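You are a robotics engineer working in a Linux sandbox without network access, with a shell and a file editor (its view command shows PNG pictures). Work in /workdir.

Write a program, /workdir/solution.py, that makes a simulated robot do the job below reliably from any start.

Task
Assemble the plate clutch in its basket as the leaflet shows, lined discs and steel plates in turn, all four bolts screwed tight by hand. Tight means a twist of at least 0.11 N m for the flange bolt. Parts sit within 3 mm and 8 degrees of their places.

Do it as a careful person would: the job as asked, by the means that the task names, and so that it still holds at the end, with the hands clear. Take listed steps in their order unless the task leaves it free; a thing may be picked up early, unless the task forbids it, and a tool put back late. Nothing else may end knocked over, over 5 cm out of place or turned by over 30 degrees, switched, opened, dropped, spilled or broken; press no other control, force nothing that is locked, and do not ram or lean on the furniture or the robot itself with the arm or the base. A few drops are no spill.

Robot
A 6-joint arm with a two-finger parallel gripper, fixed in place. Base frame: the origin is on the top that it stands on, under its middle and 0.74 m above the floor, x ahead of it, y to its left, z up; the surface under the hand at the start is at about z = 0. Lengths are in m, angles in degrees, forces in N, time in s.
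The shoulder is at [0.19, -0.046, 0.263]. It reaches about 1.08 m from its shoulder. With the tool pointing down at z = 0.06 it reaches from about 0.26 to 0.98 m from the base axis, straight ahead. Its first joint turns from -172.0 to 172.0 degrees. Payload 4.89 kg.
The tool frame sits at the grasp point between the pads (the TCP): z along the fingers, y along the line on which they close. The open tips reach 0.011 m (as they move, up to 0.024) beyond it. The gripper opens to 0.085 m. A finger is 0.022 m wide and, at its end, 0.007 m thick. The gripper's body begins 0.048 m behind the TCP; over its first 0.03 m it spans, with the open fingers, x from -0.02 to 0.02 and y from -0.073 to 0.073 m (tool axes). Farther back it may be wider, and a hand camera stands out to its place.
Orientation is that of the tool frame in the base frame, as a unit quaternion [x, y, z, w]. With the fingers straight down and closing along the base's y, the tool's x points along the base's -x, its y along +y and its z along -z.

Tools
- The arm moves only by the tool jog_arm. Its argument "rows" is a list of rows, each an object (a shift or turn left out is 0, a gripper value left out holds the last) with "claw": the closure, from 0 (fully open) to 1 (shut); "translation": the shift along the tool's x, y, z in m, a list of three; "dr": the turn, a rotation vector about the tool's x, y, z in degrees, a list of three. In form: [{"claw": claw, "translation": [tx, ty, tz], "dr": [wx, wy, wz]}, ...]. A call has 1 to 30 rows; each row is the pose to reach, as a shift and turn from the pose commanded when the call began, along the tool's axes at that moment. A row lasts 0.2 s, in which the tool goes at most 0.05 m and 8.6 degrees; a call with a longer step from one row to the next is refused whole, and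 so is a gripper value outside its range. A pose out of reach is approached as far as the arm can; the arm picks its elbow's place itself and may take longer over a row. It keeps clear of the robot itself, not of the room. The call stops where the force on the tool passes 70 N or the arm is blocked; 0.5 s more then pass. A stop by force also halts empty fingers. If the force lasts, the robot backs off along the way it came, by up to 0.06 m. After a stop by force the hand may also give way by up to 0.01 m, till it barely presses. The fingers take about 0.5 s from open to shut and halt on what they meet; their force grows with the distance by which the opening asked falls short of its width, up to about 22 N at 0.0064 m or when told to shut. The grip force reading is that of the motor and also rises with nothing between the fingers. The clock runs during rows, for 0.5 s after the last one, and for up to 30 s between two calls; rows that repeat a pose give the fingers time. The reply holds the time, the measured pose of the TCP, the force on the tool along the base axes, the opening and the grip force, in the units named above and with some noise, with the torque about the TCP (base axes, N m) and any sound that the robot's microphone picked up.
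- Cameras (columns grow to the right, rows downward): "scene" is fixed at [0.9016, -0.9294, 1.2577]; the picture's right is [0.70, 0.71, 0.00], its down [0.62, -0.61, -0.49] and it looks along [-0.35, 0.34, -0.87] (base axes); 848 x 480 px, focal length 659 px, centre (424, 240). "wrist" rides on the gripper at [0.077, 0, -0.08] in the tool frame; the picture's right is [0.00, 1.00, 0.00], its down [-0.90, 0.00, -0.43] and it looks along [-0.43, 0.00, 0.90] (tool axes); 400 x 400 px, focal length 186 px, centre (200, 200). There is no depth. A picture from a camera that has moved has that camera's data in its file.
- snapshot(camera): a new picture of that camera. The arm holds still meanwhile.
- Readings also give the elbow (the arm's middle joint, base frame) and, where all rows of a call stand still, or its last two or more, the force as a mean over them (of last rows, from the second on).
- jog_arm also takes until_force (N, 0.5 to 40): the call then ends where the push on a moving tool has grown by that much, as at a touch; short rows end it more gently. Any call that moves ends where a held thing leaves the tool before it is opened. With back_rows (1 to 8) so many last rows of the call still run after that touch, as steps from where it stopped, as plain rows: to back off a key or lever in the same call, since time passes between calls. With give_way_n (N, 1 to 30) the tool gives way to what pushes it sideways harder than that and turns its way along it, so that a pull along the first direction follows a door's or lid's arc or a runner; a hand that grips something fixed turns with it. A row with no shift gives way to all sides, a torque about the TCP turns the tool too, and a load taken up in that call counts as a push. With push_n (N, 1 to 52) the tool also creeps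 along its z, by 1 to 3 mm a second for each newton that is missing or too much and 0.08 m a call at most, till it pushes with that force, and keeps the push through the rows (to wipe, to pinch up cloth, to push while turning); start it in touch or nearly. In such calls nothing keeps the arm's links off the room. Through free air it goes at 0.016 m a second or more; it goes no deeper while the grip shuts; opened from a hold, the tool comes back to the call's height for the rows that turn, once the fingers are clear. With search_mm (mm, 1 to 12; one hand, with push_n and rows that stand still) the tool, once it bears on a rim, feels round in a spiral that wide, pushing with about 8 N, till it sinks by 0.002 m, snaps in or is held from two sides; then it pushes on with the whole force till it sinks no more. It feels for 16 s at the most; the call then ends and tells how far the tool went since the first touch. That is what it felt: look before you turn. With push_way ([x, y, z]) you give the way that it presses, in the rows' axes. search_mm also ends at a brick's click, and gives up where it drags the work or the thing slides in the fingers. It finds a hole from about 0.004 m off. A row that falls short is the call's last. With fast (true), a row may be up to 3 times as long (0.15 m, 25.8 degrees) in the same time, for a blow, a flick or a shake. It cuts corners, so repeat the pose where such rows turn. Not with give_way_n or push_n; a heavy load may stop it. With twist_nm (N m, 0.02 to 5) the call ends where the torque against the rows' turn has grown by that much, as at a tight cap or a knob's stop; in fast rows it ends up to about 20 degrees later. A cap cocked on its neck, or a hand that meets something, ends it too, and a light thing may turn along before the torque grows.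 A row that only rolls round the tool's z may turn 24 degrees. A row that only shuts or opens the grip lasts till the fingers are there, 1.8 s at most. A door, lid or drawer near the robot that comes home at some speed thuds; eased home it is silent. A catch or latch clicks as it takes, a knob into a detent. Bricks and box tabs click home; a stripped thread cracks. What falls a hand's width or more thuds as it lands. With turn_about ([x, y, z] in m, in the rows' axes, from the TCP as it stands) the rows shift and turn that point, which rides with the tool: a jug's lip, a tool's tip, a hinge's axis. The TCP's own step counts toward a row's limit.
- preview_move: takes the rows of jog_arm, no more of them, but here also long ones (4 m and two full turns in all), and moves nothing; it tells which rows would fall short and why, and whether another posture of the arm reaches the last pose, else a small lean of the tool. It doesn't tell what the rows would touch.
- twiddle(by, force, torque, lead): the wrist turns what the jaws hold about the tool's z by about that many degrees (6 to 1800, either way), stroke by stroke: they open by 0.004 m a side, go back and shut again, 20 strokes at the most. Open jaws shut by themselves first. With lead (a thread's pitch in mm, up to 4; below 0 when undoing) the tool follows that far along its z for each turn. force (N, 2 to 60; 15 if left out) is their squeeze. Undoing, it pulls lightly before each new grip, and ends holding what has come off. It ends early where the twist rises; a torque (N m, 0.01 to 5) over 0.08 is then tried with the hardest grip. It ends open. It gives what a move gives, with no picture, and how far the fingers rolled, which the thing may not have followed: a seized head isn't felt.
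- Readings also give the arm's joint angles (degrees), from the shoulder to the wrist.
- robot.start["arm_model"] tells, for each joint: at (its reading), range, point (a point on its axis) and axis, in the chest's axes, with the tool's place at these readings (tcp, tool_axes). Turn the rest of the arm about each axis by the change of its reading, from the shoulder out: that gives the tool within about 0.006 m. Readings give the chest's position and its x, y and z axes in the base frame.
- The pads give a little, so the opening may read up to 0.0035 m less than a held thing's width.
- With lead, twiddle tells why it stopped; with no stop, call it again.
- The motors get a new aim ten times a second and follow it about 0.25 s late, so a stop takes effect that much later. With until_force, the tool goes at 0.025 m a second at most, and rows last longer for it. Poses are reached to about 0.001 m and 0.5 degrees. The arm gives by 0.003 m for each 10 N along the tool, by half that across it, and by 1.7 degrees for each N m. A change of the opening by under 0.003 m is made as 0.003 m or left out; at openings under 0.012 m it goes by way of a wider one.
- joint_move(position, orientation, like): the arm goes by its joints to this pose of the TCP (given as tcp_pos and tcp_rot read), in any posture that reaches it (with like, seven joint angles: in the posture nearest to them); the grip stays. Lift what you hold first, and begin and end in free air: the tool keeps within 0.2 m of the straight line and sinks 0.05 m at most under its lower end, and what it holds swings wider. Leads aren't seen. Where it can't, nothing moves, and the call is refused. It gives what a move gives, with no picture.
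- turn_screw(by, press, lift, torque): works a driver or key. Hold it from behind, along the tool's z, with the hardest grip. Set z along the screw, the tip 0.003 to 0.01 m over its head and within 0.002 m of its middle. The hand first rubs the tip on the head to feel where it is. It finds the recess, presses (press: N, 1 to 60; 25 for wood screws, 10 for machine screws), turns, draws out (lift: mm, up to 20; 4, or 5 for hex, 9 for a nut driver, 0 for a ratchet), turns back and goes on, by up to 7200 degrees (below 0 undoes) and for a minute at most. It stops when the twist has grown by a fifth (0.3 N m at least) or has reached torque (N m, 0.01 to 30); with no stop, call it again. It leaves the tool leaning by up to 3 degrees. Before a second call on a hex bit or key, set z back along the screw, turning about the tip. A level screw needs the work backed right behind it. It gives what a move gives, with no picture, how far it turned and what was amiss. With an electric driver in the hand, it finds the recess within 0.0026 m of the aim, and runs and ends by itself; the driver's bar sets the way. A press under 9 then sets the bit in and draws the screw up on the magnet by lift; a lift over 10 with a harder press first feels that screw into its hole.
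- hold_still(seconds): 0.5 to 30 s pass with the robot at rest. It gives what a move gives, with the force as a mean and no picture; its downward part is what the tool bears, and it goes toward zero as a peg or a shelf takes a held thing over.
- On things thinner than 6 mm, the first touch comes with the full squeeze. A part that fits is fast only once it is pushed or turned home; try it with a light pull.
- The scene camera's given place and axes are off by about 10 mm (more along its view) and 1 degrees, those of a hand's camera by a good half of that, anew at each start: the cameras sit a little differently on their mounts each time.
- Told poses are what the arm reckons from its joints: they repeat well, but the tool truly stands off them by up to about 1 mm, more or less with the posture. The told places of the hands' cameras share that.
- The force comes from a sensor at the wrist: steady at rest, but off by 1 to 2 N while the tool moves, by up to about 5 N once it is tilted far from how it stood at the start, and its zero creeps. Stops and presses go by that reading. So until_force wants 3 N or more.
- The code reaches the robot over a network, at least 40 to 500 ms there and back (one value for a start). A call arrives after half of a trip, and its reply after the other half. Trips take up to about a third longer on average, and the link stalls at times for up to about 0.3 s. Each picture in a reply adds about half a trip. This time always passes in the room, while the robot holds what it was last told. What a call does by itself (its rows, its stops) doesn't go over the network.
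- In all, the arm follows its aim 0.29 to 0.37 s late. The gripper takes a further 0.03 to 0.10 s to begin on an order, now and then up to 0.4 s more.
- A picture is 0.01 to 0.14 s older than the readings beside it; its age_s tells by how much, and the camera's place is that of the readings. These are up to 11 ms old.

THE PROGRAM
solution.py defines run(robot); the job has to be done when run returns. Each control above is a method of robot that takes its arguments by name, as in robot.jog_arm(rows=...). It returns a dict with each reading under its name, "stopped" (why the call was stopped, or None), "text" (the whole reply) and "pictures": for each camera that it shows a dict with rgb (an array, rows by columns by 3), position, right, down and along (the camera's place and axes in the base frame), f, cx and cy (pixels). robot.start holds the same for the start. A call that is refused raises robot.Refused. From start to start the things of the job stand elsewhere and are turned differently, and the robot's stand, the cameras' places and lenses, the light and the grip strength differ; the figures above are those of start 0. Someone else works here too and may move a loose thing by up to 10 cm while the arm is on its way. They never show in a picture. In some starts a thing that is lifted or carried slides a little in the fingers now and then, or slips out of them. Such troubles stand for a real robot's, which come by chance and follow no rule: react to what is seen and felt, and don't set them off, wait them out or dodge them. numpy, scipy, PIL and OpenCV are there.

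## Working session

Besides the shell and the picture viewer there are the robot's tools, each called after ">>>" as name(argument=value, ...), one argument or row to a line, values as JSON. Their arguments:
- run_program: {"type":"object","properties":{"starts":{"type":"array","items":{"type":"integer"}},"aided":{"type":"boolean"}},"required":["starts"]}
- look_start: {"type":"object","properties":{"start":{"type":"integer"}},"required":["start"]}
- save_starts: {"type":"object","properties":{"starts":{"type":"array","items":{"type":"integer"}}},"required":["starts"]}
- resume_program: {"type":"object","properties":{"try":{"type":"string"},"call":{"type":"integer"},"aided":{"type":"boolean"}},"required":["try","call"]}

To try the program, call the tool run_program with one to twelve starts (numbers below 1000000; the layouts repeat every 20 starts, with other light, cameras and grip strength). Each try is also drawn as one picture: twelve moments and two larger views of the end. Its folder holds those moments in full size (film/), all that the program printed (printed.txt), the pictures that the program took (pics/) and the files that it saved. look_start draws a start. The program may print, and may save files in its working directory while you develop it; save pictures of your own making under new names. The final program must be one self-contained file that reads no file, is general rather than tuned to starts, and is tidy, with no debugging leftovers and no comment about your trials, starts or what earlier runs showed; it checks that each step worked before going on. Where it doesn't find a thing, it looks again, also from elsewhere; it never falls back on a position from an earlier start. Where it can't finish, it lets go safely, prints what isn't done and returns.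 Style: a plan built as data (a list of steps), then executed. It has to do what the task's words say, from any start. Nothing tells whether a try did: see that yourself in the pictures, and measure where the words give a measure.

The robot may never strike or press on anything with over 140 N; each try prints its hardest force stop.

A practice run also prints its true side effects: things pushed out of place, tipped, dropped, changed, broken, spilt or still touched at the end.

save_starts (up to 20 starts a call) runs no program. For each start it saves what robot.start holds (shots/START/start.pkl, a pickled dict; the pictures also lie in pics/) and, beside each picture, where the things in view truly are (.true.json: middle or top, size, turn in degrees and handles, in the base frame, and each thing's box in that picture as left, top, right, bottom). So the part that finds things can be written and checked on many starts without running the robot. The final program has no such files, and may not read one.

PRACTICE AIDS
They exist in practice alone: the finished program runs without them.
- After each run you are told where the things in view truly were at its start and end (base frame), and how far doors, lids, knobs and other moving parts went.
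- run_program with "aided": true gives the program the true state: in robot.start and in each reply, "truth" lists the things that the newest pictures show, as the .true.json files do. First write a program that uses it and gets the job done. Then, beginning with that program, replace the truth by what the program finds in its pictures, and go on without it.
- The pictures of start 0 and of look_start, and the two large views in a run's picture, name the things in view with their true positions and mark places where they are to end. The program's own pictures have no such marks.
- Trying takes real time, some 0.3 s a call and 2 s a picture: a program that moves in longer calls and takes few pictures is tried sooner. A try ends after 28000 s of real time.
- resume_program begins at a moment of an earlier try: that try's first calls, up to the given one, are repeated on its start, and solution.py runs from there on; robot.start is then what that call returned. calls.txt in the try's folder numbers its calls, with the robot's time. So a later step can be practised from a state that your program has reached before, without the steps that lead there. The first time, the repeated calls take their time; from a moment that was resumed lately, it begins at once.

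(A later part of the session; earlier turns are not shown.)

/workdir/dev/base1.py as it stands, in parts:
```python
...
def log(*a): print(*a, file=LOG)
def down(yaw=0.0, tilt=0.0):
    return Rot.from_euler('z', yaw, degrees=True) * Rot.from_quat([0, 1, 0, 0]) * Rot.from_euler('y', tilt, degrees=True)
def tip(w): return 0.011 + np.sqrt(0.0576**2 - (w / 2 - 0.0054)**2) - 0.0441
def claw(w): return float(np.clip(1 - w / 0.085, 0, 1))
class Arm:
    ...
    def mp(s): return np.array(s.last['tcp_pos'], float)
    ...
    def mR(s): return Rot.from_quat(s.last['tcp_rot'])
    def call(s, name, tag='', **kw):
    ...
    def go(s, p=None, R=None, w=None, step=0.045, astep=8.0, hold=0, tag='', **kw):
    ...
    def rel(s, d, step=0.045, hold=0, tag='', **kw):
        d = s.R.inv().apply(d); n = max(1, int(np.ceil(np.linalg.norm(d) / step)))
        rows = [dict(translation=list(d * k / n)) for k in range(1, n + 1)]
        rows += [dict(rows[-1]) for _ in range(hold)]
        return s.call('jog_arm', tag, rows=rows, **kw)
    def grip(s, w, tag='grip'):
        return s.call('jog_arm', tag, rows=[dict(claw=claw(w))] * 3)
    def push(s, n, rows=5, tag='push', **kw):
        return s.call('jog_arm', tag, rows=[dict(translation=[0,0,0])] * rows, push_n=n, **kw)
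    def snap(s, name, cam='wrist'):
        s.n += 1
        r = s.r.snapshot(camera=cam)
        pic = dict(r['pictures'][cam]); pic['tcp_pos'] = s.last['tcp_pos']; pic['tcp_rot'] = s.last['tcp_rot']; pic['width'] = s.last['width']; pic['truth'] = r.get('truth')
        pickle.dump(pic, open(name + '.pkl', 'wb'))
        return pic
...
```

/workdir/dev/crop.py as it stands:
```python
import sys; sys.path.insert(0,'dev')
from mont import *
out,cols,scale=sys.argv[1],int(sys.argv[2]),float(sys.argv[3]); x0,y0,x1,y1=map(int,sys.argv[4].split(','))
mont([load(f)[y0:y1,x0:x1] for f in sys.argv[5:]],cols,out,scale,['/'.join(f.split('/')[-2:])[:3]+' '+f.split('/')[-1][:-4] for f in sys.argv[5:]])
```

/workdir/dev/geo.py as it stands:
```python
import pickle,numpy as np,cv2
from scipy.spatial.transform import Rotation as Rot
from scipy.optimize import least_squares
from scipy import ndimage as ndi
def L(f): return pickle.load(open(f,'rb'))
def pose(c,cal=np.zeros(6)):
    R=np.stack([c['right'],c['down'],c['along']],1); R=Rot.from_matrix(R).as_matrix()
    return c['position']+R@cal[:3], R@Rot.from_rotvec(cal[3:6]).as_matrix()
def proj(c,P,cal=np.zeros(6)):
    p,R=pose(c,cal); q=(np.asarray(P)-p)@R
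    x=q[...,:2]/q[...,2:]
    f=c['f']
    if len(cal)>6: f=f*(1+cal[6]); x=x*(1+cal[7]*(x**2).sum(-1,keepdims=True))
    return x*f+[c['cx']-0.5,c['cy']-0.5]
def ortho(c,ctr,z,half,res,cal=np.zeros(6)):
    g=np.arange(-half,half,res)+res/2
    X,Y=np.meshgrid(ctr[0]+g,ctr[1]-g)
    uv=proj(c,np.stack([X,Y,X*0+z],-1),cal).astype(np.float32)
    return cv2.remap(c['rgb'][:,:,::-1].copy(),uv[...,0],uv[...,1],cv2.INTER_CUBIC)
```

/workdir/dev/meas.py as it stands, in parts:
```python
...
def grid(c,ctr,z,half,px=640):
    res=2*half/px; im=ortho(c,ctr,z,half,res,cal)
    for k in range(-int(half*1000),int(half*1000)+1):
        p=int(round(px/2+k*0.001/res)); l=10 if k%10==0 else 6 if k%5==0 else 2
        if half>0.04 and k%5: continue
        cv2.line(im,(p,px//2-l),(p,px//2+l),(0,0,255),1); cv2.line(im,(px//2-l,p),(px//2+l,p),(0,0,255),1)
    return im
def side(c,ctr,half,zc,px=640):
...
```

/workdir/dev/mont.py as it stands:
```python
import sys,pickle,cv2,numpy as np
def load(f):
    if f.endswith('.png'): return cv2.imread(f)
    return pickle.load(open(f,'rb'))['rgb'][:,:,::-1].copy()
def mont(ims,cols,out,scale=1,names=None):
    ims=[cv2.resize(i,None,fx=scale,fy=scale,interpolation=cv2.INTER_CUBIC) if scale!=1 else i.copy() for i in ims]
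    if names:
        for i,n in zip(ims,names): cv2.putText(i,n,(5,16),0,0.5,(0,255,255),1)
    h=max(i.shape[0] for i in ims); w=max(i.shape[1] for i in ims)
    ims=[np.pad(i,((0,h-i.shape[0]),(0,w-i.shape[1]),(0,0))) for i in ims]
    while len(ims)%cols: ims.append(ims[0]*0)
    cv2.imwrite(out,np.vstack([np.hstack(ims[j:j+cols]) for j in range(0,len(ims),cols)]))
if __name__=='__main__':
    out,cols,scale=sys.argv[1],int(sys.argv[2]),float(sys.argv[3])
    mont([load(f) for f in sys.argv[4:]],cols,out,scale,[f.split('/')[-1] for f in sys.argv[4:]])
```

View /workdir/v/a.png

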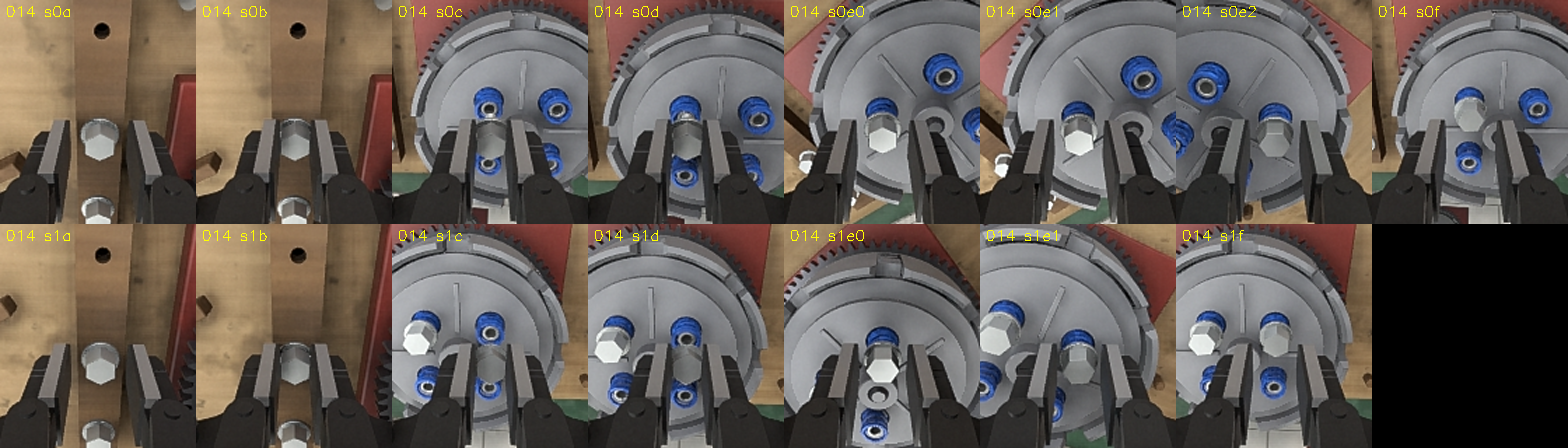

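```bash
cd /workdir; ls -l --time-style=full-iso runs/014_start0/{solution.py,s0a.pkl,s0d.pkl,s0e0.pkl,s0e1.pkl,s1f.pkl,film.png} runs/013_start0/{solution.py,a7.pkl,s3e.pkl} | awk '{print $7,$9}'; python3 - <<'E'
import pickle
s=pickle.load(open('shots/0/start.pkl','rb')); print(s['arm_model']); print(s.keys())
import json
for st in (0,1,10,16):
    t=json.load(open(f'shots/{st}/pics/000_scene.true.json'))['things']
    for x in t[-3:]: print({k:v for k,v in x.items() if k!='box'})
c=pickle.load(open('runs/014_start0/s1f.pkl','rb')); print(c['truth'])
E
cat > dev/m4.py <<'E'
import sys; sys.path.insert(0,'dev')
from meas import *
A='runs/014_start0/'
mont([grid(L(A+'s0a.pkl'),(0.3965,-0.255),0.039,0.02,520),side(L(A+'s0c.pkl'),(0.460,-0.287),0.02,0.025,520),grid(L(A+'s0a.pkl'),(0.4445,-0.255),0.027,0.02,520),
 grid(L('runs/010_start0/d3b.pkl'),(0.460,-0.287),0.021,0.02,520),grid(L('runs/013_start0/s2e.pkl'),(0.366,-0.346),0.091,0.02,520),side(L('runs/004_start0/push_s.pkl'),(0.591,-0.274),0.025,0.03,520)],3,'v/a.png')
E
python3 dev/m4.py
```

```text
10:34:51.533744058 runs/013_start0/a7.pkl
10:42:12.587453938 runs/013_start0/s3e.pkl
10:32:01.072060814 runs/013_start0/solution.py
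00:00:00.000000000 runs/014_start0/film.png
10:51:26.624555768 runs/014_start0/s0a.pkl
10:52:07.133087358 runs/014_start0/s0d.pkl
10:55:54.339004927 runs/014_start0/s0e0.pkl
11:01:00.459478016 runs/014_start0/s0e1.pkl
11:16:10.457903610 runs/014_start0/s1f.pkl
10:43:14.050315909 runs/014_start0/solution.py
{'at': [-109.44, 9.82, 0.0, 92.17, 102.02, 89.99, -109.4], 'range': [[-170.0, 170.0], [-95.0, 112.0], [0.0, 0.0], [2.0, 164.0], [-66.0, 273.0], [-170.0, 170.0], [-175.0, 175.0]], 'point': [[0.06, 0.0, 0.0], [0.1901, -0.0459, 0.0], [0.1901, -0.0459, 0.0], [0.0425, -0.0707, 0.4188], [-0.0851, -0.4323, 0.3373], [0.0346, -0.4746, 0.3373], [0.0013, -0.5689, 0.2374]], 'axis': [[0.0, 0.0, 1.0], [0.943, -0.3328, 0.0], [0.0, 0.0, 0.0], [0.943, -0.3328, 0.0], [-0.943, 0.3328, 0.0], [0.3328, 0.943, -0.0005], [-0.0001, -0.0005, -1.0]], 'slides': [False, False, False, False, False, False, False], 'tcp': [0.0013, -0.569, 0.0953], 'tool_axes': [[-1.0, 0.0006, 0.0001], [0.0006, 1.0, -0.0005], [-0.0001, -0.0005, -1.0]]}
dict_keys(['stopped', 'text', 'time', 'tcp_pos', 'tcp_rot', 'ft_force', 'wrist_torque', 'width', 'grasp_force', 'joint angles', 'elbow', 'chest position', 'chest axes', 'pictures', 'arm_model'])
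{'name': 'blue spring', 'centre': [0.328, -0.475, 0.027], 'size': [0.016, 0.016, 0.03], 'yaw': 90.0, 'tilt': 0, 'foot_top_z': [0.012, 0.042]}
{'name': 'blue spring', 'centre': [0.262, -0.474, 0.027], 'size': [0.016, 0.016, 0.03], 'yaw': -6.0, 'tilt': 0, 'foot_top_z': [0.012, 0.042]}
{'name': 'flange bolt', 'centre': [0.466, -0.286, 0.022], 'size': [0.018, 0.018, 0.026], 'yaw': -96.0, 'tilt': 100, 'foot_top_z': [0.01, 0.033]}
{'name': 'blue spring', 'centre': [0.278, -0.525, 0.027], 'size': [0.016, 0.016, 0.03], 'yaw': 90.0, 'tilt': 0, 'foot_top_z': [0.012, 0.042]}
{'name': 'blue spring', 'centre': [0.238, -0.537, 0.027], 'size': [0.016, 0.016, 0.03], 'yaw': 143.0, 'tilt': 0, 'foot_top_z': [0.012, 0.042]}
{'name': 'flange bolt', 'centre': [0.399, -0.343, 0.022], 'size': [0.018, 0.018, 0.026], 'yaw': -62.0, 'tilt': 106, 'foot_top_z': [0.006, 0.037]}
{'name': 'blue spring', 'centre': [0.297, -0.535, 0.027], 'size': [0.016, 0.016, 0.03], 'yaw': -133.0, 'tilt': 0, 'foot_top_z': [0.012, 0.042]}
{'name': 'blue spring', 'centre': [0.355, -0.518, 0.027], 'size': [0.016, 0.016, 0.03], 'yaw': 142.0, 'tilt': 0, 'foot_top_z': [0.012, 0.042]}
{'name': 'flange bolt', 'centre': [0.394, -0.305, 0.026], 'size': [0.018, 0.018, 0.026], 'yaw': 90.0, 'tilt': 0, 'foot_top_z': [0.013, 0.039]}
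{'name': 'blue spring', 'centre': [0.447, -0.346, 0.027], 'size': [0.016, 0.016, 0.03], 'yaw': 165.0, 'tilt': 0, 'foot_top_z': [0.012, 0.042]}
{'name': 'blue spring', 'centre': [0.28, -0.475, 0.027], 'size': [0.016, 0.016, 0.03], 'yaw': 90.0, 'tilt': 0, 'foot_top_z': [0.012, 0.042]}
{'name': 'flange bolt', 'centre': [0.495, -0.306, 0.022], 'size': [0.018, 0.018, 0.026], 'yaw': -44.0, 'tilt': 106, 'foot_top_z': [0.006, 0.037]}
None
```

View /workdir/v/a.png

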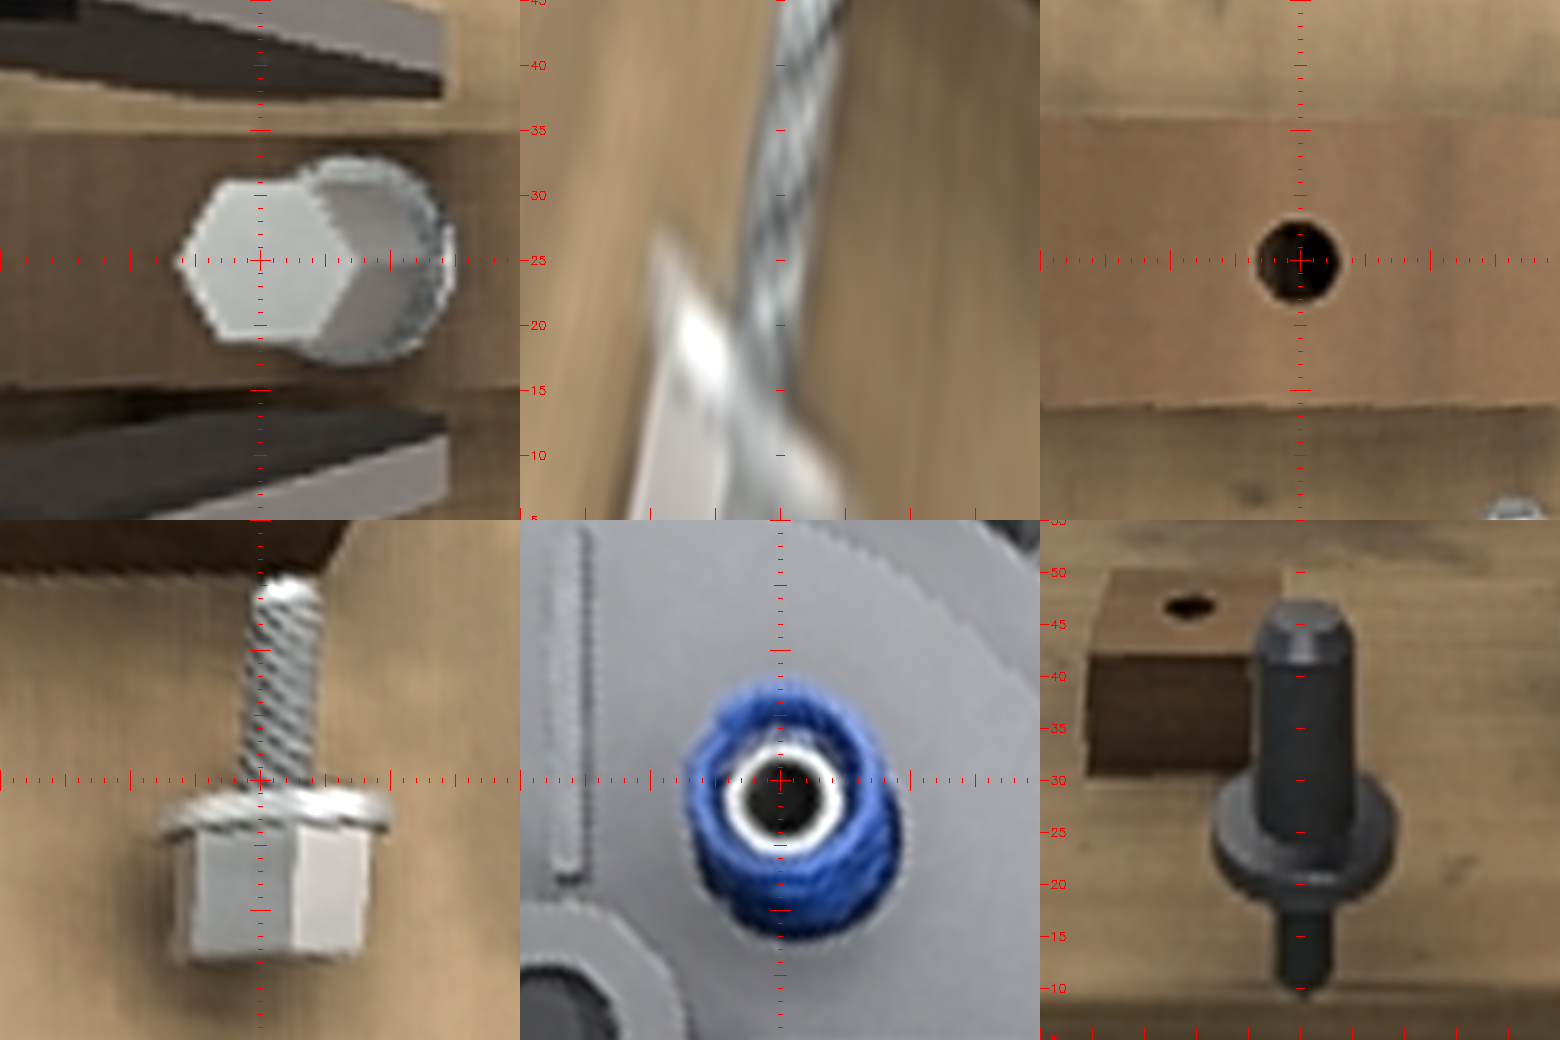

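```bash
cd /workdir; cat > dev/exp.py <<'E'
def run(robot):
    a = Arm(robot); R0 = down(-179.9)
    hd = np.radians(86.5); s = np.array([np.cos(hd) * np.cos(0.175), np.sin(hd) * np.cos(0.175), np.sin(0.175)])
    F = np.array([0.4612, -0.2901, 0.0209]) + s * 0.001
    RP = down(86.5, -15); ax = RP.apply([0, 0, 1])
    c = F - s * 0.0145; c[2] = 0.012 + 0.004
    G = c - ax * tip(0.015)
    a.go([0.42, -0.3, 0.15], down(-50), w=0.028); a.go([*G[:2], 0.14], down(86.5))
    a.go(G - ax * 0.04, RP); a.snap('g0')
    a.go(G, RP, step=0.01, tag='at'); a.snap('g1')
    a.grip(0.018, ''); a.grip(0.0); a.snap('g2')
    t = a.mR.inv().apply(F + s * 0.014 - a.mp); t[1] = 0; log('tip', t, a.mR.inv().apply(s))
    a.go([*G[:2], 0.16], RP); a.snap('g3')
    RH = down(0, 85); T = np.array([*(B + 0.0265 * np.array([0.7071, 0.7071])), 0.089])
    P = T - RH.apply(t)
    a.go(P + [0.03, 0, 0.05], down(0, 0)); a.go(P + [0, 0, 0.04], RH, tag='level'); log(a.last['joint angles'])
    a.go(P + [0, 0, 0.012], RH, hold=2, tag='over'); a.snap('g4'); a.snap('sc', 'scene')
    a.go(P + [0, 0, 0.004], RH)
    a.go(P + [0, 0, -0.008], RH, step=0.001, until_force=3, tag='down'); a.snap('g5'); log(P)
    a.push(6, search_mm=3, push_way=list(a.R.inv().apply([0, 0, -1])), tag='search'); a.snap('g6')
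    a.grip(0.026); a.snap('g7')
    a.rel([0.02, 0, 0.05]); a.go([*T[:2], 0.15], down(0)); a.snap('g8')
    def to(yaw, **kw):
        a.go(None, down(yaw), **kw)
    j1 = a.last['joint angles'][0]
    def roll(deg, w=None, pre=[], post=[], **kw):
        n = int(np.ceil(abs(deg) / 23.9)); rows = pre + [dict(dr=[0, 0, deg * k / n]) for k in range(1, n + 1)]
        rows += [dict(rows[-1], **q) for q in post]
        r = a.call('jog_arm', 'roll', rows=rows, **kw); log('   ', r['time'], r['wrist_torque'], r['joint angles'][-1]); return r
    roll(-165 - a.last['joint angles'][-1])
    a.go([*T[:2], 0.0995 + tip(0.015)], None, w=0.024); a.snap('g9')
    a.grip(0.0)
    for k in range(10):
        r = roll(165 - a.last['joint angles'][-1], push_n=3, twist_nm=0.12)
        if r['stopped']: break
        roll(-165 - a.last['joint angles'][-1], pre=[dict(claw=claw(0.023))], post=[dict(claw=1.0)])
    a.snap('h0')
    a.grip(0.023); roll(-100 - a.last['joint angles'][-1]); a.grip(0.0)
    for k in range(10): roll(5, post=[{}, {}])
    r = a.call('twiddle', 'twiddle', by=120, lead=1.0, torque=0.2); log(r['time'])
    a.snap('h1'); a.grip(0.0)
    for k in range(8): roll(3, post=[{}, {}])
    a.grip(0.023); a.go([*T[:2], 0.14]); a.snap('h2')
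E
cat dev/base1.py dev/exp.py > solution.py
```

```text
(no output)
```

>>> resume_program(
  try="013_start0",
  call=241,
)

```text
start 0: the program ran to its end; ended at 442 s after 71 calls; force stops 0; side effects: none; picture: runs/015_start0/film.png
truly, at the start (base frame, m): centre washer middle [0.547, -0.33, 0.021], turned 90.0 degrees; splined centre middle [0.517, -0.435, 0.032], turned 90.0 degrees; lined disc middle [0.337, -0.576, 0.026], turned 90.0 degrees; toothed steel plate middle [0.337, -0.154, 0.025], turned 90.0 degrees; lined disc middle [0.337, -0.72, 0.026], turned 90.0 degrees; toothed steel plate middle [0.337, -0.01, 0.025], turned 90.0 degrees; lined disc middle [0.507, -0.576, 0.026], turned 90.0 degrees; toothed steel plate middle [0.507, -0.154, 0.025], turned 90.0 degrees; lined disc middle [0.507, -0.72, 0.026], turned 90.0 degrees; push piece middle [0.591, -0.274, 0.03], turned -41.0 degrees; spring cover middle [0.507, -0.01, 0.027], turned 90.0 degrees; blue spring middle [0.424, -0.475, 0.027], turned 90.0 degrees; blue spring middle [0.376, -0.475, 0.027], turned 90.0 degrees; blue spring middle [0.328, -0.475, 0.027], turned 90.0 degrees; blue spring middle [0.262, -0.474, 0.027], turned -6.0 degrees; flange bolt middle [0.466, -0.286, 0.022], turned -96.0 degrees
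truly, at the end (base frame, m): splined centre middle [0.347, -0.365, 0.068], turned 90.0 degrees; lined disc middle [0.346, -0.365, 0.067], turned 90.0 degrees; lined disc middle [0.347, -0.365, 0.063], turned 90.0 degrees; push piece middle [0.347, -0.365, 0.073], turned -38.0 degrees; spring cover middle [0.346, -0.365, 0.073], turned 90.0 degrees; blue spring middle [0.366, -0.346, 0.075], turned 133.0 degrees; blue spring middle [0.366, -0.384, 0.076], turned 45.0 degrees; blue spring middle [0.327, -0.346, 0.076], turned 45.0 degrees; blue spring middle [0.327, -0.384, 0.076], turned 33.0 degrees; flange bolt middle [0.366, -0.346, 0.088], turned -3.0 degrees; flange bolt middle [0.396, -0.255, 0.026], turned 90.0 degrees; flange bolt middle [0.348, -0.255, 0.026], turned 90.0 degrees; flange bolt middle [0.3, -0.255, 0.026], turned 90.0 degrees; basket on its holder middle [0.347, -0.365, 0.046], turned 90.0 degrees; plate clutch board middle [0.422, -0.365, 0.014], turned 90.0 degrees; plate clutch leaflet middle [0.112, -0.443, 0.133], turned 88.0 degrees
```

```bash
cd /workdir; D=$(ls -d runs/*|tail -1); cat $D/printed.txt | tail -5; cut -c1-230 $D/log.txt ; python3 dev/crop.py v/a.png 7 1.6 130,130,270,290 $D/g*.pkl $D/h*.pkl
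```

```text
5 at p [ 459.6 -309.6   39. ] F [0.2, 0.3, -0.8] w 28.1 g 0.1
8 grip p [ 460.2 -310.    40.3] F [0.0, 0.6, 2.0] w 13.7 g 22.0 mean force: [0.24, 0.61, 1.66]
tip [-0.02929418  0.          0.025049  ] [-0.99665856 -0.00114404  0.08167257]
13 level p [ 389.1 -346.2  159.8] F [1.7, 4.7, -5.0] w 13.1 g 21.6
[-42.8, 52.1, 0.0, 76.5, 45.3, 132.7, -4.9]
14 over p [ 388.8 -346.5  132.6] F [1.3, 4.6, -4.7] w 13.1 g 21.8 mean force: [1.47, 4.6, -5.09]
18 down p [ 389.  -346.4  120.1] F [1.0, 4.4, -3.6] w 13.1 g 22.2 stopped in row 7: the force on the tool changed by as much as was asked; the commanded pose now lies on the ro
[ 0.38883867 -0.34636185  0.12036587]
20 search p [ 390.  -345.6  113.6] F [1.1, 4.9, -4.3] w 13.1 g 22.1 mean force: [1.81, 5.29, -1.16] the tool went since the first touch: [0.0009, 0.0005, -0.0064] stopped in row 5: it sank and bears again, or is held from two side
22 grip p [ 390.  -345.6  113.6] F [1.6, 4.4, -4.2] w 25.9 g 0.1 mean force: [1.44, 4.68, -4.24]
27 roll p [ 366.6 -347.   149.9] F [0.4, 0.8, -0.5] w 25.9 g 0.1
    344.9 [-0.1, 0.06, 0.02] -164.9
30 grip p [ 366.1 -346.5  124.2] F [-0.5, 0.2, 0.4] w 14.8 g 21.8 mean force: [-0.31, 0.35, 0.36]
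31 roll p [ 366.1 -346.3  123.2] F [-0.6, 0.5, 3.4] w 14.8 g 22.1
    352.2 [-0.05, 0.03, 0.04] 165.1
32 roll p [ 366.2 -346.1  122. ] F [-1.0, 0.6, 0.0] w 13.1 g 21.7
    356.8 [-0.09, -0.01, 0.04] -165.1
33 roll p [ 366.2 -346.2  121.2] F [-0.6, 1.4, 3.2] w 13.1 g 21.3
    360.9 [-0.09, -0.01, 0.05] 164.9
34 roll p [ 366.4 -346.5  120.2] F [-0.3, 1.1, 2.7] w 14.8 g 22.1
    365.5 [-0.04, 0.02, 0.02] -165.1
35 roll p [ 366.6 -346.6  119.4] F [-0.6, 0.6, 2.6] w 14.8 g 21.8
    369.5 [-0.01, -0.03, 0.05] 165.0
36 roll p [ 366.5 -346.4  117.9] F [-1.0, -0.1, -0.2] w 17.6 g 21.3
    374.1 [-0.01, 0.06, 0.06] -164.8
37 roll p [ 366.7 -346.8  117. ] F [-0.3, 0.7, 2.6] w 17.6 g 22.0
    378.1 [-0.06, 0.08, 0.04] 165.1
38 roll p [ 366.5 -346.5  115.3] F [-0.6, 0.7, 0.0] w 17.6 g 22.0
    382.6 [-0.11, 0.0, 0.05] -165.2
39 roll p [ 366.4 -346.5  114.5] F [-0.2, 0.9, 3.0] w 17.6 g 21.9
    386.6 [-0.07, 0.03, 0.06] 165.0
40 roll p [ 366.6 -346.   113.4] F [0.0, 0.1, 0.3] w 17.6 g 21.9
    391.2 [-0.02, 0.01, 0.06] -164.8
41 roll p [ 366.2 -346.1  112.3] F [0.2, 0.7, 3.0] w 17.6 g 21.0
    395.3 [-0.05, 0.0, 0.03] 165.1
42 roll p [ 366.3 -346.3  111.8] F [0.4, 1.1, 0.1] w 18.0 g 21.8
    399.7 [-0.1, 0.04, 0.05] -165.6
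43 roll p [ 366.7 -346.4  111.5] F [-0.2, 1.4, 1.1] w 17.6 g 21.8 stopped in row 8: the torque grew by the amount asked; the commanded pose is now the measured one
    402.5 [-0.11, 0.07, -0.01] 7.5
45 grip p [ 366.7 -346.4  111.5] F [0.2, 0.6, -0.1] w 23.6 g 0.1 mean force: [0.28, 0.74, 0.08]
46 roll p [ 366.7 -346.6  111.4] F [0.5, 0.0, 0.0] w 23.6 g 0.0
    405.6 [0.0, 0.09, 0.0] -100.1
47 grip p [ 366.6 -346.5  111.4] F [0.4, 0.7, 0.1] w 18.0 g 22.3 mean force: [0.26, 0.66, 0.18]
48 roll p [ 366.7 -346.5  111.4] F [0.2, 0.4, -0.4] w 18.0 g 21.5 mean force: [0.26, 0.72, -0.47]
    408.3 [-0.05, 0.0, 0.06] -95.2
49 roll p [ 366.7 -346.5  111.3] F [0.5, 0.5, 0.0] w 18.0 g 21.9 mean force: [0.58, 0.53, -0.3]
    409.5 [-0.04, 0.06, 0.06] -90.3
50 roll p [ 366.7 -346.5  111.3] F [0.4, 0.7, 0.0] w 18.0 g 21.8 mean force: [0.43, 0.63, -0.03]
    410.7 [-0.09, 0.02, 0.08] -85.3
51 roll p [ 366.7 -346.5  111.2] F [-0.2, 0.3, -0.6] w 18.0 g 21.7 mean force: [-0.17, 0.47, -0.34]
    412.0 [-0.04, -0.01, 0.07] -80.2
52 roll p [ 366.7 -346.5  111.2] F [0.6, 0.7, -0.1] w 17.6 g 21.6 mean force: [0.33, 0.69, -0.09]
    413.2 [-0.09, 0.06, 0.08] -75.0
53 roll p [ 366.7 -346.5  111.2] F [0.2, -0.1, -0.6] w 17.6 g 22.3 mean force: [0.07, -0.04, -0.54]
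    414.4 [0.02, -0.01, 0.09] -70.2
54 roll p [ 367.1 -346.5  111.2] F [2.6, 0.3, 0.2] w 17.6 g 22.1 mean force: [2.41, 0.34, 0.08]
    415.6 [-0.07, 0.01, 0.18] -65.3
55 roll p [ 367.2 -346.6  111.4] F [2.6, 1.8, 0.4] w 17.6 g 21.9 mean force: [2.55, 1.6, 0.29]
    416.9 [-0.01, -0.05, 0.15] -60.4
56 roll p [ 367.4 -346.6  111.3] F [3.1, 2.3, 0.6] w 18.0 g 21.4 mean force: [3.09, 1.8, 0.6]
    418.1 [-0.05, -0.09, 0.12] -55.2
57 roll p [ 367.2 -346.4  111.3] F [0.9, 1.1, -0.6] w 18.0 g 21.6 mean force: [1.27, 0.64, -0.37]
    419.3 [-0.16, 0.05, 0.08] -50.1
58 twiddle p [ 365.9 -346.1  111.2] F [0.5, 0.5, -0.2] w 26.8 g 0.1 mean force: [0.71, 0.26, -0.37] fingers rolled: 120.0 strokes: 2
428.0
60 grip p [ 366.4 -345.3  111. ] F [0.7, -0.5, 0.0] w 18.0 g 21.8 mean force: [0.49, -0.22, -0.03]
61 roll p [ 366.5 -345.4  111.1] F [2.7, 1.7, 0.0] w 18.0 g 21.4 mean force: [2.02, 0.99, -0.12]
    430.7 [0.02, -0.02, 0.06] 73.0
62 roll p [ 366.7 -345.4  111. ] F [1.1, 1.4, -0.9] w 18.0 g 22.0 mean force: [1.04, 0.92, -0.79]
    431.9 [-0.11, -0.05, 0.05] 75.9
63 roll p [ 366.3 -345.5  111.1] F [3.0, -0.6, -0.3] w 17.6 g 21.6 mean force: [2.74, -0.21, -0.68]
    433.2 [-0.1, 0.05, 0.07] 78.9
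64 roll p [ 366.3 -345.6  111. ] F [2.8, -1.3, 0.0] w 17.6 g 21.7 mean force: [2.52, -1.18, 0.03]
    434.4 [-0.13, -0.07, 0.09] 81.8
65 roll p [ 366.4 -345.7  111. ] F [0.3, 0.1, 0.2] w 17.6 g 21.7 mean force: [0.4, -0.2, 0.09]
    435.6 [-0.05, -0.03, 0.1] 84.9
66 roll p [ 366.4 -345.7  110.9] F [0.9, -0.1, -0.5] w 17.6 g 22.2 mean force: [1.07, -0.18, -0.2]
    436.9 [-0.07, 0.06, 0.06] 87.8
67 roll p [ 366.3 -345.5  110.9] F [3.0, -1.5, -0.2] w 18.0 g 21.8 mean force: [2.84, -1.44, -0.19]
    438.1 [-0.08, 0.02, 0.07] 90.9
68 roll p [ 366.4 -345.5  111. ] F [2.4, -1.3, 0.7] w 18.0 g 22.2 mean force: [2.52, -1.6, -0.07]
    439.3 [-0.12, -0.03, 0.08] 93.9
69 grip p [ 366.4 -345.5  110.9] F [0.3, 0.4, -0.6] w 23.6 g 0.1 mean force: [0.63, 0.21, -0.61]
```

View /workdir/v/a.png

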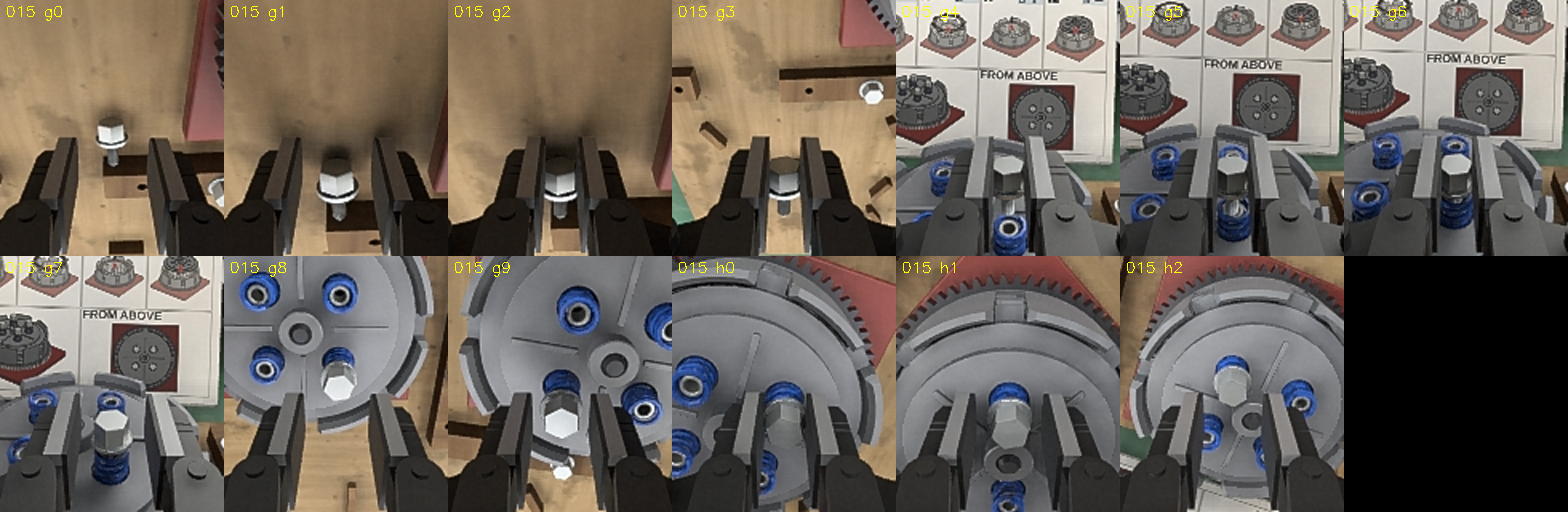

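```bash
cd /workdir; cat > dev/exp.py <<'E'
def run(robot):
    a = Arm(robot)
    T = B + 0.0265 * np.array([0.7071, 0.7071])
    def roll(deg, z=None, pre=[], post=[], step=23.9, **kw):
        t = [0, 0, 0] if z is None else list(a.R.inv().apply(np.array([*T, z]) - a.p))
        n = int(np.ceil(abs(deg) / step)); rows = [dict(q, translation=t) for q in pre] + [dict(translation=t, dr=[0, 0, deg * k / n]) for k in range(1, n + 1)]
        rows += [dict(rows[-1], **q) for q in post]
        r = a.call('jog_arm', 'roll', rows=rows, **kw); log('   ', r['time'], r['wrist_torque'][2], r['joint angles'][-1]); return r
    a.grip(0.0); z = a.mp[2]
    for k in range(10):
        r = roll(165 - a.last['joint angles'][-1], push_n=2, twist_nm=0.1)
        if r['stopped']: break
        z = max(z - 0.00115, 0.093 + tip(0.014))
        roll(-165 - a.last['joint angles'][-1], z, pre=[dict(claw=claw(0.021)), dict(claw=claw(0.021))], post=[dict(claw=1.0)])
        a.snap(f'k{k}')
    a.snap('h0')
    roll(-100 - a.last['joint angles'][-1], z, pre=[dict(claw=claw(0.021)), dict(claw=claw(0.021))], post=[dict(claw=1.0)])
    for k in range(16): roll(5, post=[{}])
    a.snap('h1')
    r = a.call('twiddle', 'twiddle', by=120, lead=1.0, torque=0.2); log(r['time'])
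    a.snap('h2'); a.grip(0.0)
    for k in range(12): roll(5, post=[{}])
    a.grip(0.023); a.go([*T[:2], 0.14]); a.snap('h3')
E
cat dev/base1.py dev/exp.py > solution.py; sed -n '268,272p' runs/015_start0/calls.txt
```

```text
268 344.9 s jog_arm
269 346.3 s jog_arm
270 346.3 s snapshot
271 348.2 s jog_arm
272 352.2 s jog_arm
```

>>> resume_program(
  try="015_start0",
  call=270,
)

```text
start 0: the program ran to its end; ended at 465 s after 57 calls; force stops 0; side effects: none; picture: runs/016_start0/film.png
truly, at the start (base frame, m): centre washer middle [0.547, -0.33, 0.021], turned 90.0 degrees; splined centre middle [0.517, -0.435, 0.032], turned 90.0 degrees; lined disc middle [0.337, -0.576, 0.026], turned 90.0 degrees; toothed steel plate middle [0.337, -0.154, 0.025], turned 90.0 degrees; lined disc middle [0.337, -0.72, 0.026], turned 90.0 degrees; toothed steel plate middle [0.337, -0.01, 0.025], turned 90.0 degrees; lined disc middle [0.507, -0.576, 0.026], turned 90.0 degrees; toothed steel plate middle [0.507, -0.154, 0.025], turned 90.0 degrees; lined disc middle [0.507, -0.72, 0.026], turned 90.0 degrees; push piece middle [0.591, -0.274, 0.03], turned -41.0 degrees; spring cover middle [0.507, -0.01, 0.027], turned 90.0 degrees; blue spring middle [0.424, -0.475, 0.027], turned 90.0 degrees; blue spring middle [0.376, -0.475, 0.027], turned 90.0 degrees; blue spring middle [0.328, -0.475, 0.027], turned 90.0 degrees; blue spring middle [0.262, -0.474, 0.027], turned -6.0 degrees; flange bolt middle [0.466, -0.286, 0.022], turned -96.0 degrees
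truly, at the end (base frame, m): splined centre middle [0.347, -0.365, 0.068], turned 90.0 degrees; lined disc middle [0.347, -0.365, 0.067], turned 90.0 degrees; lined disc middle [0.348, -0.365, 0.063], turned 90.0 degrees; push piece middle [0.347, -0.365, 0.073], turned -38.0 degrees; spring cover middle [0.347, -0.365, 0.073], turned 90.0 degrees; blue spring middle [0.366, -0.345, 0.075], turned 134.0 degrees; blue spring middle [0.366, -0.383, 0.076], turned 46.0 degrees; blue spring middle [0.328, -0.345, 0.076], turned 47.0 degrees; blue spring middle [0.328, -0.384, 0.076], turned 32.0 degrees; flange bolt middle [0.366, -0.346, 0.088], turned -2.0 degrees; flange bolt middle [0.396, -0.255, 0.026], turned 90.0 degrees; flange bolt middle [0.3, -0.255, 0.026], turned 90.0 degrees; basket on its holder middle [0.347, -0.365, 0.046], turned 90.0 degrees; plate clutch board middle [0.422, -0.365, 0.014], turned 90.0 degrees; plate clutch leaflet middle [0.112, -0.443, 0.133], turned 88.0 degrees
```

```bash
cd /workdir; D=$(ls -d runs/*|tail -1); cat $D/printed.txt | tail -5; sed -e 's/mean force: \[[^]]*\]//' $D/log.txt | tr '\n' '~' | sed 's/~    / | /g' | tr '~' '\n' | cut -c1-200 ; python3 dev/crop.py v/a.png 6 1.6 130,130,270,290 $D/k*.pkl $D/h*.pkl
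```

```text
1 grip p [ 365.9 -346.5  124.2] F [-0.5, 0.2, 0.3] w 14.8 g 21.5 
2 roll p [ 366.3 -346.4  123.1] F [-0.3, 0.9, 3.3] w 14.8 g 21.7 | 352.2 0.04 165.0
3 roll p [ 366.3 -346.3  122. ] F [-0.5, 0.6, 0.1] w 13.1 g 21.3 | 357.0 0.04 -165.2
5 roll p [ 366.1 -346.5  121. ] F [0.3, 0.3, -0.2] w 13.1 g 22.0 | 361.2 0.06 165.2
6 roll p [ 366.5 -346.   121.4] F [-1.1, 0.2, -0.5] w 14.8 g 22.0 | 366.0 0.03 -164.9
8 roll p [ 366.1 -346.1  120.5] F [-0.2, 0.2, 0.1] w 14.8 g 21.7 | 370.1 0.0 164.7
9 roll p [ 366.8 -347.1  120.3] F [-1.6, 0.8, -0.5] w 13.1 g 22.0 | 374.9 0.04 -164.9
11 roll p [ 367.  -346.8  119.2] F [-0.6, 0.8, 2.5] w 13.1 g 21.9 | 379.0 0.03 165.6
12 roll p [ 366.4 -345.9  118.5] F [-0.2, 1.7, 0.0] w 14.8 g 21.1 | 384.0 0.07 -165.3
14 roll p [ 366.2 -346.   117.7] F [0.3, 1.3, 2.8] w 14.8 g 21.6 | 388.0 0.04 164.8
15 roll p [ 366.5 -346.3  118. ] F [-1.3, 1.6, 0.1] w 12.8 g 22.5 | 392.7 0.04 -165.1
17 roll p [ 366.6 -346.5  117.1] F [-0.2, 1.7, 2.9] w 12.8 g 21.9 | 396.8 0.04 165.2
18 roll p [ 366.5 -346.4  116.8] F [-0.5, 0.2, 1.1] w 14.8 g 21.7 | 401.6 0.05 -165.1
20 roll p [ 366.2 -346.7  116.6] F [-0.2, 0.0, -0.1] w 13.1 g 22.4 stopped in row 10: the torque grew by the amount asked; the commanded pose is now the measured one | 405.0 -0.07 29.2
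22 roll p [ 366.5 -346.2  117.4] F [-0.5, 1.0, -0.1] w 14.0 g 22.0 | 408.1 0.0 -100.4
23 roll p [ 366.4 -346.1  117.4] F [0.3, 0.5, -0.5] w 13.7 g 21.4 | 409.1 -0.06 -94.8
24 roll p [ 366.5 -346.2  117.4] F [0.2, -0.1, -0.3] w 12.8 g 22.2 | 410.2 0.07 -90.4
25 roll p [ 366.5 -346.2  117.4] F [0.7, 0.8, -0.1] w 13.1 g 21.6 | 411.2 0.11 -85.3
26 roll p [ 366.6 -346.2  117.4] F [0.1, 0.1, -0.1] w 13.1 g 22.2 | 412.2 0.1 -80.3
27 roll p [ 366.6 -346.3  117.3] F [0.1, 0.5, -0.5] w 13.1 g 21.7 | 413.2 0.11 -75.3
28 roll p [ 366.6 -346.3  117.3] F [0.2, 0.0, -0.3] w 13.1 g 22.2 | 414.3 0.19 -70.5
29 roll p [ 366.7 -346.3  117.3] F [0.0, 0.5, -0.4] w 13.7 g 22.0 | 415.3 0.23 -65.5
30 roll p [ 366.7 -346.3  117.3] F [-0.3, 0.2, -0.3] w 14.0 g 21.8 | 416.3 0.14 -60.2
31 roll p [ 366.8 -346.4  117.3] F [-0.2, 0.4, -0.9] w 14.4 g 21.7 | 417.4 0.12 -55.2
32 roll p [ 366.8 -346.4  117.3] F [0.2, 0.3, 0.0] w 14.4 g 22.1 | 418.4 0.12 -50.2
33 roll p [ 366.8 -346.4  117.3] F [0.3, 0.5, -0.2] w 14.8 g 21.9 | 419.4 0.17 -45.2
34 roll p [ 366.8 -346.5  117.2] F [0.5, 0.3, -0.2] w 14.8 g 21.6 | 420.5 0.07 -40.1
35 roll p [ 366.8 -346.5  117.2] F [-0.6, 0.3, 0.3] w 14.8 g 22.0 | 421.5 0.09 -35.3
36 roll p [ 366.8 -346.6  117.2] F [0.6, -0.1, 0.2] w 14.8 g 21.9 | 422.5 0.08 -30.2
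37 roll p [ 366.8 -346.7  117.2] F [0.3, 0.3, -0.1] w 14.8 g 21.9 | 423.5 0.02 -25.0
38 roll p [ 366.8 -346.7  117.2] F [0.1, 0.5, -0.3] w 14.4 g 22.3 | 424.6 0.02 -20.2
40 twiddle p [ 367.1 -346.3  116.9] F [0.6, 0.2, -0.4] w 22.3 g 0.0  fingers rolled: 120.0 strokes: 4
448.3
42 grip p [ 367.1 -346.2  117. ] F [0.6, 0.7, -0.5] w 13.1 g 21.9 
43 roll p [ 367.5 -346.5  116.9] F [0.3, 0.0, -0.7] w 13.1 g 21.6 | 450.9 0.12 116.8
44 roll p [ 367.6 -346.6  116.9] F [0.1, -0.2, -0.3] w 13.7 g 22.0 | 451.9 0.18 121.6
45 roll p [ 367.6 -346.7  116.9] F [0.3, -0.2, -0.1] w 14.0 g 21.6 | 452.9 0.15 126.9
46 roll p [ 367.6 -346.8  116.9] F [0.0, 0.4, -0.3] w 14.4 g 21.9 | 453.9 0.14 131.9
47 roll p [ 367.6 -346.9  116.9] F [-0.3, -0.1, -0.2] w 14.8 g 21.6 | 455.0 0.13 136.7
48 roll p [ 367.6 -347.   116.9] F [-0.3, 0.1, 0.0] w 14.8 g 21.9 | 456.0 0.12 141.7
49 roll p [ 367.5 -347.1  116.8] F [0.5, 0.0, -0.5] w 14.8 g 21.9 | 457.0 0.08 146.8
50 roll p [ 367.5 -347.2  116.8] F [-0.4, 0.3, -0.4] w 14.8 g 22.0 | 458.1 0.05 151.9
51 roll p [ 367.2 -346.9  116.8] F [-0.9, 0.9, -0.4] w 14.8 g 21.6 | 459.1 -0.02 157.0
52 roll p [ 367.2 -347.1  116.8] F [0.3, 0.2, -0.5] w 14.4 g 21.3 | 460.1 -0.02 161.9
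53 roll p [ 367.3 -347.1  116.8] F [-0.2, 0.5, -0.1] w 14.0 g 22.4 | 461.1 -0.03 166.8
54 roll p [ 367.2 -347.1  116.8] F [-0.2, 0.1, -0.5] w 13.7 g 21.6 | 462.2 -0.07 172.1
55 grip p [ 367.9 -346.4  117. ] F [0.1, 0.7, -0.4] w 23.6 g 0.1 
```

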